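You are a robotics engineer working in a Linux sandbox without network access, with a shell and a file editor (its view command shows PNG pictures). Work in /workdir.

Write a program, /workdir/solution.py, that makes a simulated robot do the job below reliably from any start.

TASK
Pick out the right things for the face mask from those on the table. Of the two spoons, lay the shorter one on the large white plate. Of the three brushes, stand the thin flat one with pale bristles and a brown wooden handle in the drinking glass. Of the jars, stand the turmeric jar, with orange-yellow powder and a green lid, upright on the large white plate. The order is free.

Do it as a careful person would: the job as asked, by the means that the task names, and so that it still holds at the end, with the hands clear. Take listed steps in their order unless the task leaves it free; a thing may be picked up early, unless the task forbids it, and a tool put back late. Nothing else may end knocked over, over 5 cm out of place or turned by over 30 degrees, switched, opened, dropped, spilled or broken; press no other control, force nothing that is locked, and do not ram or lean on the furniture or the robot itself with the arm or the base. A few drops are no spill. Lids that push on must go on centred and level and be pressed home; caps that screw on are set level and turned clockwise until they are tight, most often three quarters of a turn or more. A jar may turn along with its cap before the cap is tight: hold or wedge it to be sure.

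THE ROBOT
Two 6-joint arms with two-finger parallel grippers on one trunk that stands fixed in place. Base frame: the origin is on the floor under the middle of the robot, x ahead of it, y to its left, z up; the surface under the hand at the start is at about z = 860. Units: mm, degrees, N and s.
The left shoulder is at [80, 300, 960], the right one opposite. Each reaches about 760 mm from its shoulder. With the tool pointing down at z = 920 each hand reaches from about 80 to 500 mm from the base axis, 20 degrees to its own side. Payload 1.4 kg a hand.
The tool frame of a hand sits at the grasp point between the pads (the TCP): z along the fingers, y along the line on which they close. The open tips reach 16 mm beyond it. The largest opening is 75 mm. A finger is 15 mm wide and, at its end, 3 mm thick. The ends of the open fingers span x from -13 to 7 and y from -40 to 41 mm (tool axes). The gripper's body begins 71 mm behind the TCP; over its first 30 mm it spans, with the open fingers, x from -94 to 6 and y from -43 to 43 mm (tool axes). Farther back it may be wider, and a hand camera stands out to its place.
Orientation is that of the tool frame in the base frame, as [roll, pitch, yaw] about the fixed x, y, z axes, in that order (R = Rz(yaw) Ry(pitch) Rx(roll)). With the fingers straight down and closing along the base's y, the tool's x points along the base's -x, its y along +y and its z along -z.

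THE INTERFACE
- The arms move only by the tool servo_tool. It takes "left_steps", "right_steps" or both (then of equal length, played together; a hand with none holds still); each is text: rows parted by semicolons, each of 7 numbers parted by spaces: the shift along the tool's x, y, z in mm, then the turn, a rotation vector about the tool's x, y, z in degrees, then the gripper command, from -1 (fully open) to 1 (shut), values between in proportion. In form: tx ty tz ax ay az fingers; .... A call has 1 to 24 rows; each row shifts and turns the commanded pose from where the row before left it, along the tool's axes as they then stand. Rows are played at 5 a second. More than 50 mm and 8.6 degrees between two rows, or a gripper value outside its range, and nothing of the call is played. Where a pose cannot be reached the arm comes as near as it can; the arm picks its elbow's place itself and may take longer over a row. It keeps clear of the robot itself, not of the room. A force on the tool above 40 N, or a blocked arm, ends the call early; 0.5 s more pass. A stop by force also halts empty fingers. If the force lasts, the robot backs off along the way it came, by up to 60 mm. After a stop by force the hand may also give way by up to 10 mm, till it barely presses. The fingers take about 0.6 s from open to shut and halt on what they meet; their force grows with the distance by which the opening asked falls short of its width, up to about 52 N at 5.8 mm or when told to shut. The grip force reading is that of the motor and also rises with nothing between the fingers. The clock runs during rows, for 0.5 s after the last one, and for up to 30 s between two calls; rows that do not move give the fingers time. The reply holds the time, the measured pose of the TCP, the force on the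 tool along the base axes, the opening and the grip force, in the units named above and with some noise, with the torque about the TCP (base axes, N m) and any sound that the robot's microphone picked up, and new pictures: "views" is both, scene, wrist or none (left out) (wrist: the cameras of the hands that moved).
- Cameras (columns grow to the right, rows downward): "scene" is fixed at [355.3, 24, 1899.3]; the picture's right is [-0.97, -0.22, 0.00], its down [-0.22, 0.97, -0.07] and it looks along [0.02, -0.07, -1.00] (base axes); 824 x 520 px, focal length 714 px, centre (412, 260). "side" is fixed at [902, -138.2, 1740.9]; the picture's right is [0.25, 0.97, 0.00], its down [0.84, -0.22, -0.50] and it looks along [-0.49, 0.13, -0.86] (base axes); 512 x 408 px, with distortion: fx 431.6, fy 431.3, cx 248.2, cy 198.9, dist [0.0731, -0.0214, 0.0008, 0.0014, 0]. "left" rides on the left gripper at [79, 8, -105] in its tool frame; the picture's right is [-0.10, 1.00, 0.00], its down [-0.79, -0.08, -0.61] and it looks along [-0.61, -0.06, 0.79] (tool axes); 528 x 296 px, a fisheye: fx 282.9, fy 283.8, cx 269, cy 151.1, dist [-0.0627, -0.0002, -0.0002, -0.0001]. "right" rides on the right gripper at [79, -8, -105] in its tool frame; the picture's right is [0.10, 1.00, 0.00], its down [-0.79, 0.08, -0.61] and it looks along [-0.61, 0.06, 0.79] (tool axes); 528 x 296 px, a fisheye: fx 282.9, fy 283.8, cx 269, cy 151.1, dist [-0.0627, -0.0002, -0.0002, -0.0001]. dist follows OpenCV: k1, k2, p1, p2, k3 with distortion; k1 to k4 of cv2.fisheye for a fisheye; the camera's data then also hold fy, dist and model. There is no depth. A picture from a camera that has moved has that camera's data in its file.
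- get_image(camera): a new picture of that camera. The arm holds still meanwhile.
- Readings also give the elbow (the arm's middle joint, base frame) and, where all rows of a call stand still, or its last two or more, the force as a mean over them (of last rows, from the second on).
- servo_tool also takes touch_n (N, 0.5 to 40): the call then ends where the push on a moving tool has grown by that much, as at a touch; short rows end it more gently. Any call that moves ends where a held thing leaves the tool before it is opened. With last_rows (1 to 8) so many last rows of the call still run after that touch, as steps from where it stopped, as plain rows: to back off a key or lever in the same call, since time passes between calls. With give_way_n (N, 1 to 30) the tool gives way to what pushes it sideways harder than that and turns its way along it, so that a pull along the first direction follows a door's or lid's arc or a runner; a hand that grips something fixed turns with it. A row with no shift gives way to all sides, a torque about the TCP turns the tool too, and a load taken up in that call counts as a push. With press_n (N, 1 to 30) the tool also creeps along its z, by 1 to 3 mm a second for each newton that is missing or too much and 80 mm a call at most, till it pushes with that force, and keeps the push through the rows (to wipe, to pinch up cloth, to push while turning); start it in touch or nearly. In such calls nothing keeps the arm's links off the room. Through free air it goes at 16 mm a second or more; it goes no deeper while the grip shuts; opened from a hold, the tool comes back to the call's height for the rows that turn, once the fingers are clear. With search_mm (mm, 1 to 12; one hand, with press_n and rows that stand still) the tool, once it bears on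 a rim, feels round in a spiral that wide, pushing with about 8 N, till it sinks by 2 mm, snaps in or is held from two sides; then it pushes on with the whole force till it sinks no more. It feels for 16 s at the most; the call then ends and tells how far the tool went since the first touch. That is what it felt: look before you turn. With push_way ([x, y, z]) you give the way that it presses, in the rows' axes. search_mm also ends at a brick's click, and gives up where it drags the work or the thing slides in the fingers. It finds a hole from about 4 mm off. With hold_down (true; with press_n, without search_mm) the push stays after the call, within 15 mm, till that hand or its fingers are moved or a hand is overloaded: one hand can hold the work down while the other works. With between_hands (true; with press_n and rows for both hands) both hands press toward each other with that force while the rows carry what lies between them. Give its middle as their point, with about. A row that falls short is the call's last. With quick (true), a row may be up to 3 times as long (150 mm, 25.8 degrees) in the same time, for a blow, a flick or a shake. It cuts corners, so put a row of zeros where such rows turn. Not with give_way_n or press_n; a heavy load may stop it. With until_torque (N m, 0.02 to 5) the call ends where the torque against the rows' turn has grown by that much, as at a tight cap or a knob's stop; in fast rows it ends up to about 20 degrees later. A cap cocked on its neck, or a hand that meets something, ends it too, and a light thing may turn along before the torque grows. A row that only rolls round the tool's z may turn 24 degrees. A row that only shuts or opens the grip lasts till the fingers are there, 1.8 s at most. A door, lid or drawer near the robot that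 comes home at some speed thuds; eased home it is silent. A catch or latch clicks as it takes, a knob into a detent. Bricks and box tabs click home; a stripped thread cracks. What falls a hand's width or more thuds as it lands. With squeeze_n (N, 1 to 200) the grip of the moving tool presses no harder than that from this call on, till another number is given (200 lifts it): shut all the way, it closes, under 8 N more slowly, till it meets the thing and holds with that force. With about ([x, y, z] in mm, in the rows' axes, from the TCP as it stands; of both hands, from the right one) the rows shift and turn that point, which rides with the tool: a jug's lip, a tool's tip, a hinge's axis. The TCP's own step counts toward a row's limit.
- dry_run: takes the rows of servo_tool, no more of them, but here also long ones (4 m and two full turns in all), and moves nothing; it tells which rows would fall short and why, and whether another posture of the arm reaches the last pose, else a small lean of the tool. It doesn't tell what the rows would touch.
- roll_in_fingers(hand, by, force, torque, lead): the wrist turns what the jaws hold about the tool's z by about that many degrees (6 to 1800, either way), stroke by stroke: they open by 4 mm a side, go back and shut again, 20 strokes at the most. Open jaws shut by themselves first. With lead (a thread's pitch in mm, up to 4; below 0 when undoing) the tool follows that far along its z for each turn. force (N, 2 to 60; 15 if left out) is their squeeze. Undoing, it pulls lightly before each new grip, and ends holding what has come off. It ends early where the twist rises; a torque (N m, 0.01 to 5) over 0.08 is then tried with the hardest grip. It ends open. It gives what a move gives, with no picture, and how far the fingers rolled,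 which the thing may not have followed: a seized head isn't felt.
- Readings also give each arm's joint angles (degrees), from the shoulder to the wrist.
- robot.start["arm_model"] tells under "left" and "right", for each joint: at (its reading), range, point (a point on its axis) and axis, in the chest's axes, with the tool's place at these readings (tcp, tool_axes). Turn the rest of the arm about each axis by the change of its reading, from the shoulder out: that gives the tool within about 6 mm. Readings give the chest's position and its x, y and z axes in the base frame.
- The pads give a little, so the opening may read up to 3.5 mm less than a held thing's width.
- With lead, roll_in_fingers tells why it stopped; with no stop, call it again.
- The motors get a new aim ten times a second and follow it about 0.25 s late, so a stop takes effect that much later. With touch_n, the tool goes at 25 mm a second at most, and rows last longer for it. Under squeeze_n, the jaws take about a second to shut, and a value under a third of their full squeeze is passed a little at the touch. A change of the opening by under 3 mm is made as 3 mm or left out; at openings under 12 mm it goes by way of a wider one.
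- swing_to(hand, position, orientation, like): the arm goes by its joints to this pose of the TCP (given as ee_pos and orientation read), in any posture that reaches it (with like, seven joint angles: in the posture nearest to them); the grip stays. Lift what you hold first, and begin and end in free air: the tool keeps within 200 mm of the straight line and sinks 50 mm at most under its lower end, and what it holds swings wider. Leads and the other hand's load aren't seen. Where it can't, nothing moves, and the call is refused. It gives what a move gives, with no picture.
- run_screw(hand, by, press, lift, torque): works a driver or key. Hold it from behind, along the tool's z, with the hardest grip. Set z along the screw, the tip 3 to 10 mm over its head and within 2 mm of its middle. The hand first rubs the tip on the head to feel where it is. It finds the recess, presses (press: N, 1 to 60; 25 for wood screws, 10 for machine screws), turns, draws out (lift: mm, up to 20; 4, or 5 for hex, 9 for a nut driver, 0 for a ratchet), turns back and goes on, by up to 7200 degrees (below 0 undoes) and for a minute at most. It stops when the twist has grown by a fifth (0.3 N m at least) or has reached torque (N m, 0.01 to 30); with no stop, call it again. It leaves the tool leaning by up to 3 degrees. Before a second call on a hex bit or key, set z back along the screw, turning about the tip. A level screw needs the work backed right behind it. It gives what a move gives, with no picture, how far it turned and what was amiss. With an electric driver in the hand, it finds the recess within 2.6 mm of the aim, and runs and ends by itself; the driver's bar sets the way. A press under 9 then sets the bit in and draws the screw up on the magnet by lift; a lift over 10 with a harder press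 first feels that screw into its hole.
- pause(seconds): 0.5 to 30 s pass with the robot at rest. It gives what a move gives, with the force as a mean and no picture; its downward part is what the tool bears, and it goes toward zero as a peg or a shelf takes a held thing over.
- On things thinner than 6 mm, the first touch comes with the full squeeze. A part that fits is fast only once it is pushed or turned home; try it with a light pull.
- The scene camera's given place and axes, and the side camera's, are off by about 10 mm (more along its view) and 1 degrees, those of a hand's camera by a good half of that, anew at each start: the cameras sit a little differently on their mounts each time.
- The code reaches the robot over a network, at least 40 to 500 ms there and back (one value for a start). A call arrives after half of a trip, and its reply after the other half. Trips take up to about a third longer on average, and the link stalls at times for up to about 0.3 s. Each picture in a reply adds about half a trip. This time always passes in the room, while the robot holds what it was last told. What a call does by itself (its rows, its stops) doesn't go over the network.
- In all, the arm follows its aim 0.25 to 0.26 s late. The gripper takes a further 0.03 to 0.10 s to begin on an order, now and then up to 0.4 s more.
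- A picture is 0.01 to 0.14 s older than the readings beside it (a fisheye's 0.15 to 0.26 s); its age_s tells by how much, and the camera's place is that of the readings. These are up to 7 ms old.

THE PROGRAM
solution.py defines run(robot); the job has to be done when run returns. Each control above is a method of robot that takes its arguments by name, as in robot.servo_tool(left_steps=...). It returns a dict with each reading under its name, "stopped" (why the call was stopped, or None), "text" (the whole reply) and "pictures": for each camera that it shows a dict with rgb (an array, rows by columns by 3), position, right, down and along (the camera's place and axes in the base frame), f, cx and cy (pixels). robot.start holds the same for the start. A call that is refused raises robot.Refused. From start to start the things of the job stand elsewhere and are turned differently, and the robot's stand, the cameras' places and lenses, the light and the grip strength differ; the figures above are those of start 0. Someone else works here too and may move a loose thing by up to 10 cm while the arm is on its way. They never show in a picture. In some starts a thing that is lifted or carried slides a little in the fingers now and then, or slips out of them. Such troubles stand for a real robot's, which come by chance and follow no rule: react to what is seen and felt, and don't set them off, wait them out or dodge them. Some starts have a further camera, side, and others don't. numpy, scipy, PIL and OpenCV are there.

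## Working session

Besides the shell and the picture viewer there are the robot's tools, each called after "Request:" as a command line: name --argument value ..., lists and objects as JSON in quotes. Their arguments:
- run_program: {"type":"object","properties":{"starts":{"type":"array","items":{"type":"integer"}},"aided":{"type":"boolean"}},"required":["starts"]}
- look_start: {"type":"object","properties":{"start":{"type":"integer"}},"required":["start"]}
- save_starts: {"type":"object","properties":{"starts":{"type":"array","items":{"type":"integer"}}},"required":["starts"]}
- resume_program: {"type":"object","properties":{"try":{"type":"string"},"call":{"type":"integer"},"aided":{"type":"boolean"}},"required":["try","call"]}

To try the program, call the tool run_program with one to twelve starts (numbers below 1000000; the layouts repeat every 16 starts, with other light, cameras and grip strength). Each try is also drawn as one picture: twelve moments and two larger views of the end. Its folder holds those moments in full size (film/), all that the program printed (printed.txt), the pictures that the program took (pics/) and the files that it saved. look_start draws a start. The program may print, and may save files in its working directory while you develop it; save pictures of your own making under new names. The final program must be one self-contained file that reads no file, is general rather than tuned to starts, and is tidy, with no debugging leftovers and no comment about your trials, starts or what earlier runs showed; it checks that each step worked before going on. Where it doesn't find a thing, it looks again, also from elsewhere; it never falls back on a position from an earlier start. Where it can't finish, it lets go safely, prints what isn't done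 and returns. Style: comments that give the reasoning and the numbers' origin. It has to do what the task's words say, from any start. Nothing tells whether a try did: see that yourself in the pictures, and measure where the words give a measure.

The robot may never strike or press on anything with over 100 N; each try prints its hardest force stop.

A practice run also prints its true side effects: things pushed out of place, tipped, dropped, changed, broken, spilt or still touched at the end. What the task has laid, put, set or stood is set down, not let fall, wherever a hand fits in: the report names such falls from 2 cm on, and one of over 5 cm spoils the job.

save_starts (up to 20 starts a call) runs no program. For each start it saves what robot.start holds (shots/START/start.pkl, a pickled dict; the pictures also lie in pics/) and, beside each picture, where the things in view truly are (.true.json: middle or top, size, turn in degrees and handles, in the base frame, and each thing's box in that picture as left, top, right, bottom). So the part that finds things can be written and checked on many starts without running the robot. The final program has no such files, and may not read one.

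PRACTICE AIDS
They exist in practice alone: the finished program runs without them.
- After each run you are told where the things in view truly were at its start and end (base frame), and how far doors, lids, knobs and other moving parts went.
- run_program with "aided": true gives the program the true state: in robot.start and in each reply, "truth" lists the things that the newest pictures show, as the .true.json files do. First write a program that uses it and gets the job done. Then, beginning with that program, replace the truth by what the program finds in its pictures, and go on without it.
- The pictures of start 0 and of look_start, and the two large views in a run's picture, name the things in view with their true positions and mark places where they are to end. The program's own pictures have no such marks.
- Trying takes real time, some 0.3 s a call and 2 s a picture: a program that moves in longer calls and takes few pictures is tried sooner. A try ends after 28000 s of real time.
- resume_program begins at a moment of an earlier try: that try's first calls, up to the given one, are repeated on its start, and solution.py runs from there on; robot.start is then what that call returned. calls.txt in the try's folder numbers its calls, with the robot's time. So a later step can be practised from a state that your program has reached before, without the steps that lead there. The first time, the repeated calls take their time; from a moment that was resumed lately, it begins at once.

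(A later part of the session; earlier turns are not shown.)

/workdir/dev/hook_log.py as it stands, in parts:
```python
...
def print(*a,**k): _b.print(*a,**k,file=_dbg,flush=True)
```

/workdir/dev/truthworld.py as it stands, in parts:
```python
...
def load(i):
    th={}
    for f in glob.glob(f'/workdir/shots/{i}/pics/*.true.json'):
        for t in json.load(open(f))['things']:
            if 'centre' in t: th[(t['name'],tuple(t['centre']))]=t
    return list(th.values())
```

View /workdir/runs/026_start1030/film.png

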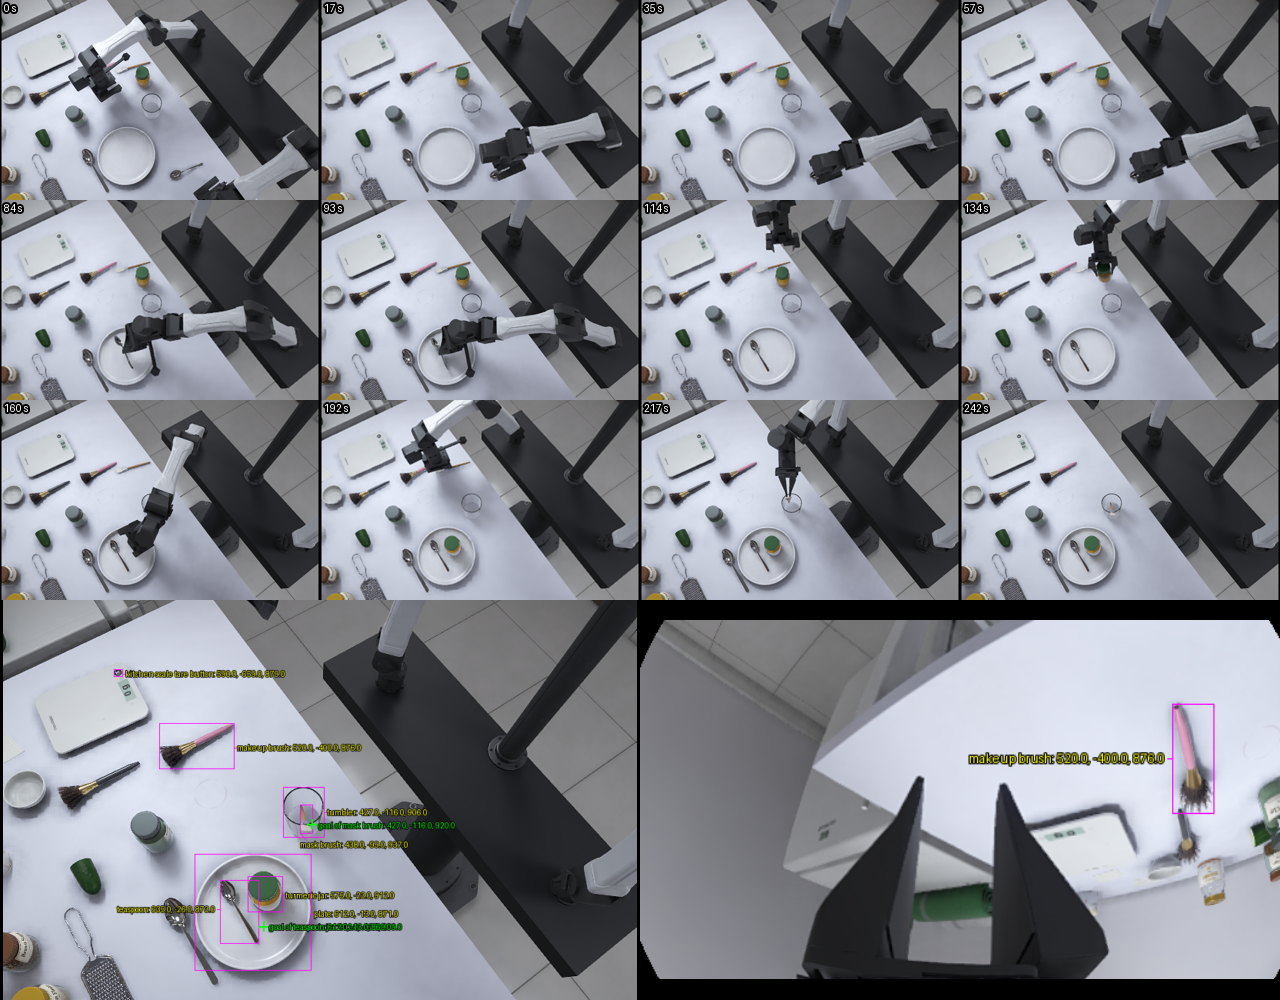

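```bash
cd /workdir; cat > dev/retries.py <<'E'
import glob,re,cv2,numpy as np,os
rows=[]
for d in sorted(glob.glob('runs/025_*')+glob.glob('runs/026_*')):
    ps=[p for p in sorted(glob.glob(d+'/pics/*.png')) if not os.path.basename(p).startswith('000')]
    k=''.join('S' if 'scene' in p else 'w' for p in ps)
    calls=[l.split() for l in open(d+'/calls.txt')]
    gi=[i for i,c in enumerate(calls) if c[3]=='get_image']
    for m in re.finditer(r'(?<=w)S(?=w)',k):
        i=m.start(); prev=k.rfind('S',0,i); n=i-prev-1
        print(d[-4:],'wrist looks',n,'calls from last look to survey',gi[i]-gi[i-1]-1,'t',calls[gi[i-1]][1],calls[gi[i]][1], len(gi)==len(ps))
        a=cv2.imread(ps[prev]);b=cv2.imread(ps[i]);w=cv2.imread(ps[i-1])
        ab=cv2.addWeighted(a,.5,b,.5,0)
        df=cv2.GaussianBlur(cv2.absdiff(a,b).max(2).astype(np.float32),(0,0),2)
        import json
        j=json.load(open(ps[i][:-3]+'json'));P=np.array(j['position']);R=np.array([j['right'],j['down'],j['along']])
        q=R@(np.array([480,30,870.])-P);u=int(j['f']*q[0]/q[2]+j['cx']);v=int(j['f']*q[1]/q[2]+j['cy'])
        c=cv2.copyMakeBorder(ab,200,200,260,260,0)[v:v+400,u:u+520]
        c=cv2.resize(c,(330,254),interpolation=cv2.INTER_AREA)
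        t=np.hstack([c,cv2.resize(w,(452,254))])
        cv2.putText(t,d[-4:],(4,18),0,.6,(0,0,255),2);rows.append(t)
while len(rows)%2: rows.append(rows[0]*0)
cv2.imwrite('dev/out/r.png',np.vstack([np.hstack(rows[i:i+2]) for i in range(0,len(rows),2)]))
E
python3 dev/retries.py
```

```text
1002 wrist looks 4 calls from last look to survey 3 t 33.6 42.6 True
1006 wrist looks 2 calls from last look to survey 3 t 18.3 27.0 True
1007 wrist looks 3 calls from last look to survey 3 t 31.4 41.7 True
1012 wrist looks 3 calls from last look to survey 3 t 41.2 52.7 True
1012 wrist looks 2 calls from last look to survey 4 t 225.9 240.1 True
1014 wrist looks 2 calls from last look to survey 3 t 19.7 29.0 True
1015 wrist looks 2 calls from last look to survey 3 t 222.1 231.1 True
1019 wrist looks 3 calls from last look to survey 12 t 88.3 111.0 True
1028 wrist looks 3 calls from last look to survey 12 t 97.5 123.1 True
1029 wrist looks 2 calls from last look to survey 3 t 184.8 194.8 True
1030 wrist looks 3 calls from last look to survey 3 t 35.1 44.4 True
1031 wrist looks 3 calls from last look to survey 8 t 31.0 51.9 True
1047 wrist looks 2 calls from last look to survey 3 t 218.7 227.3 True
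1047 wrist looks 1 calls from last look to survey 3 t 235.0 244.0 True
```

View /workdir/dev/out/r.png

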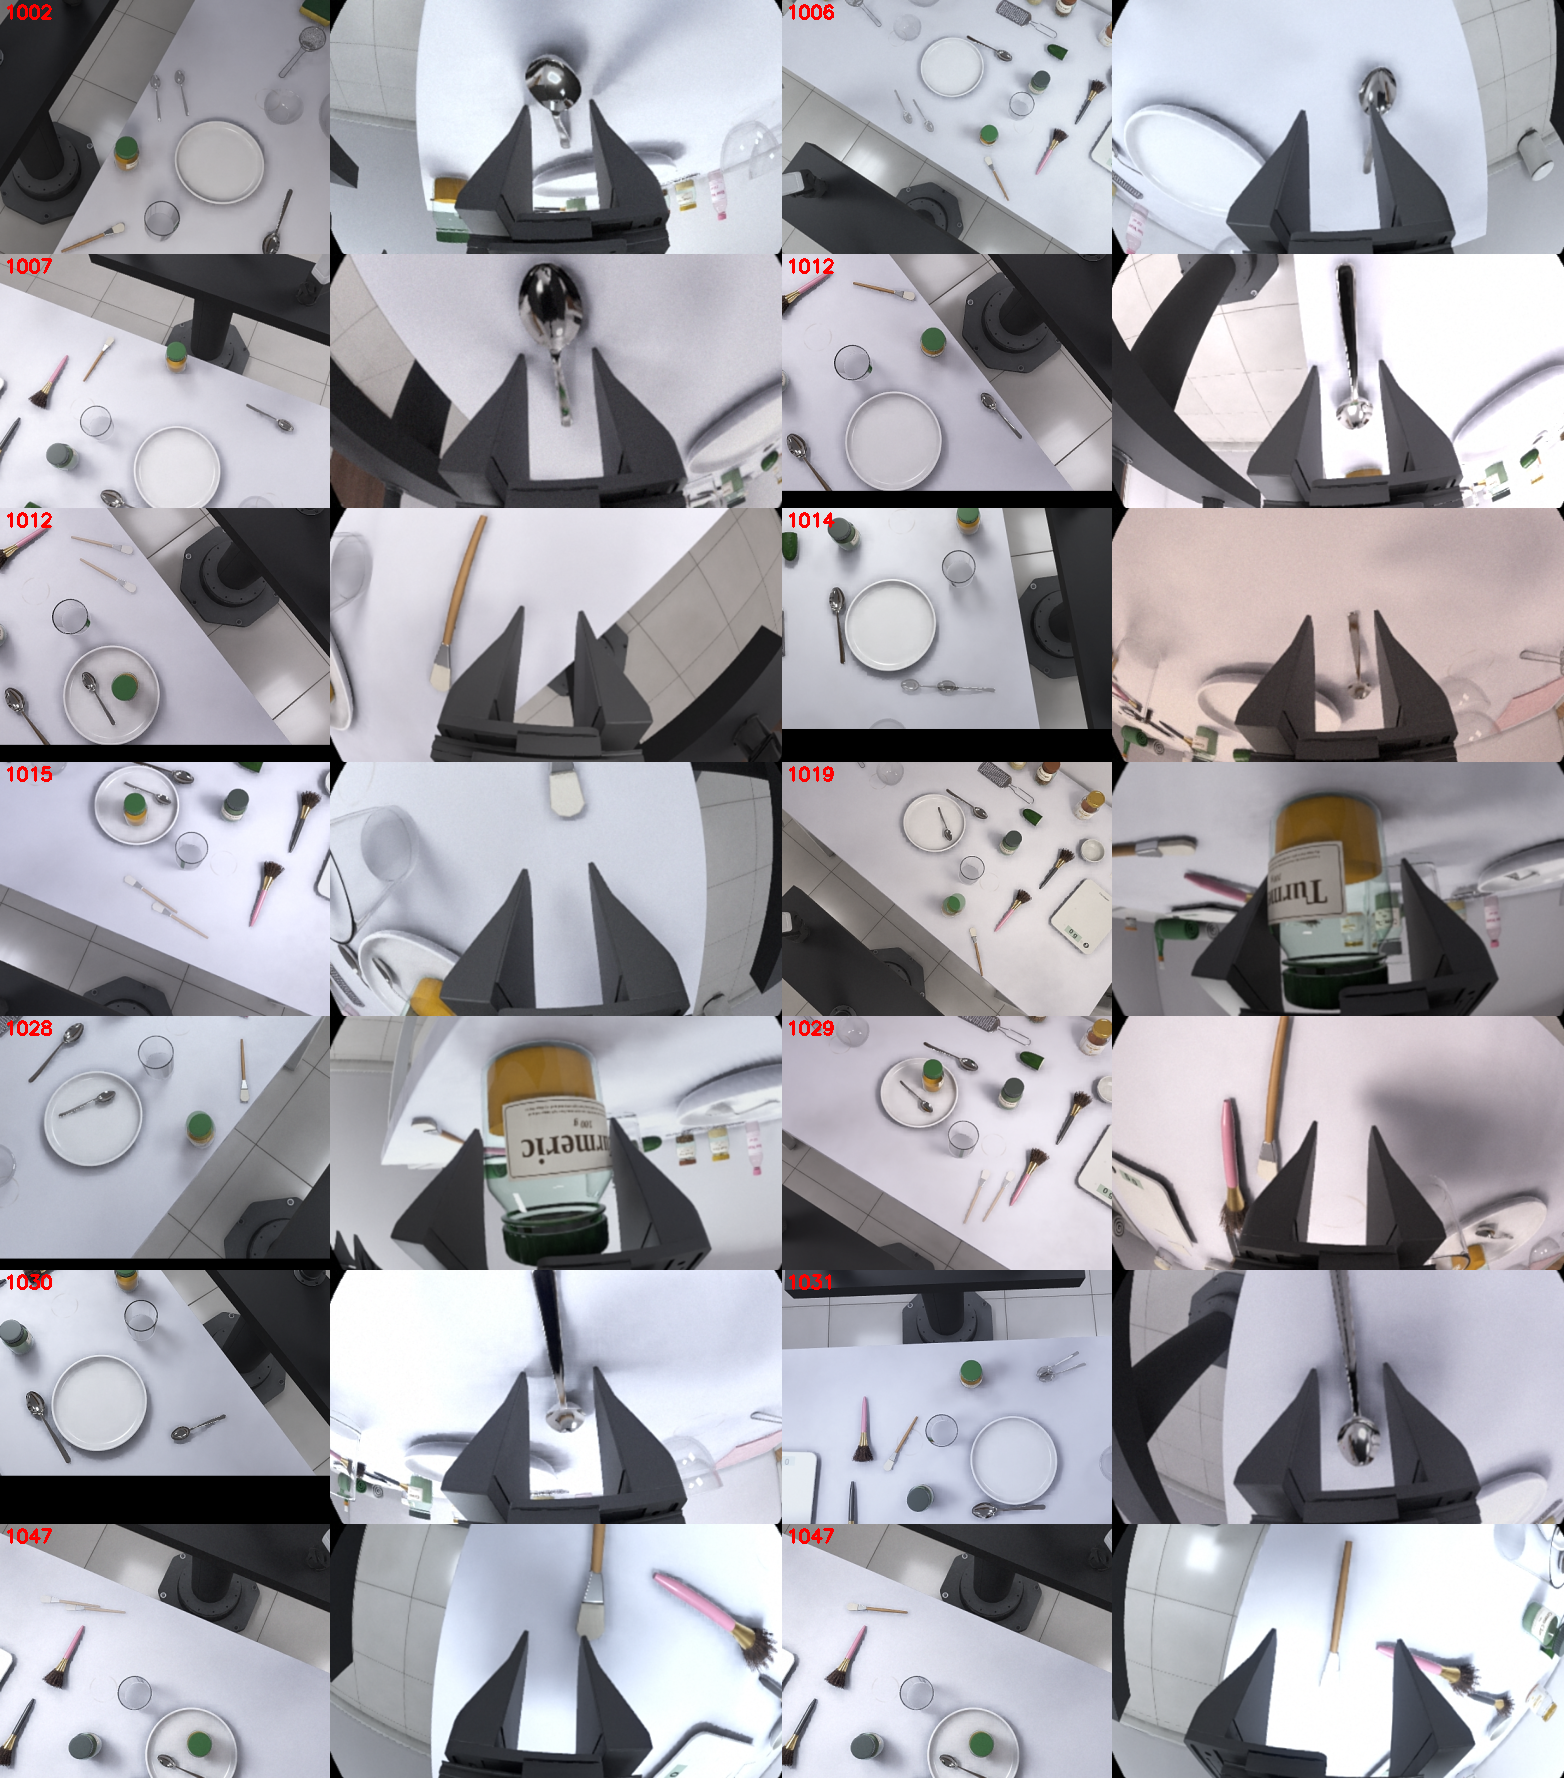

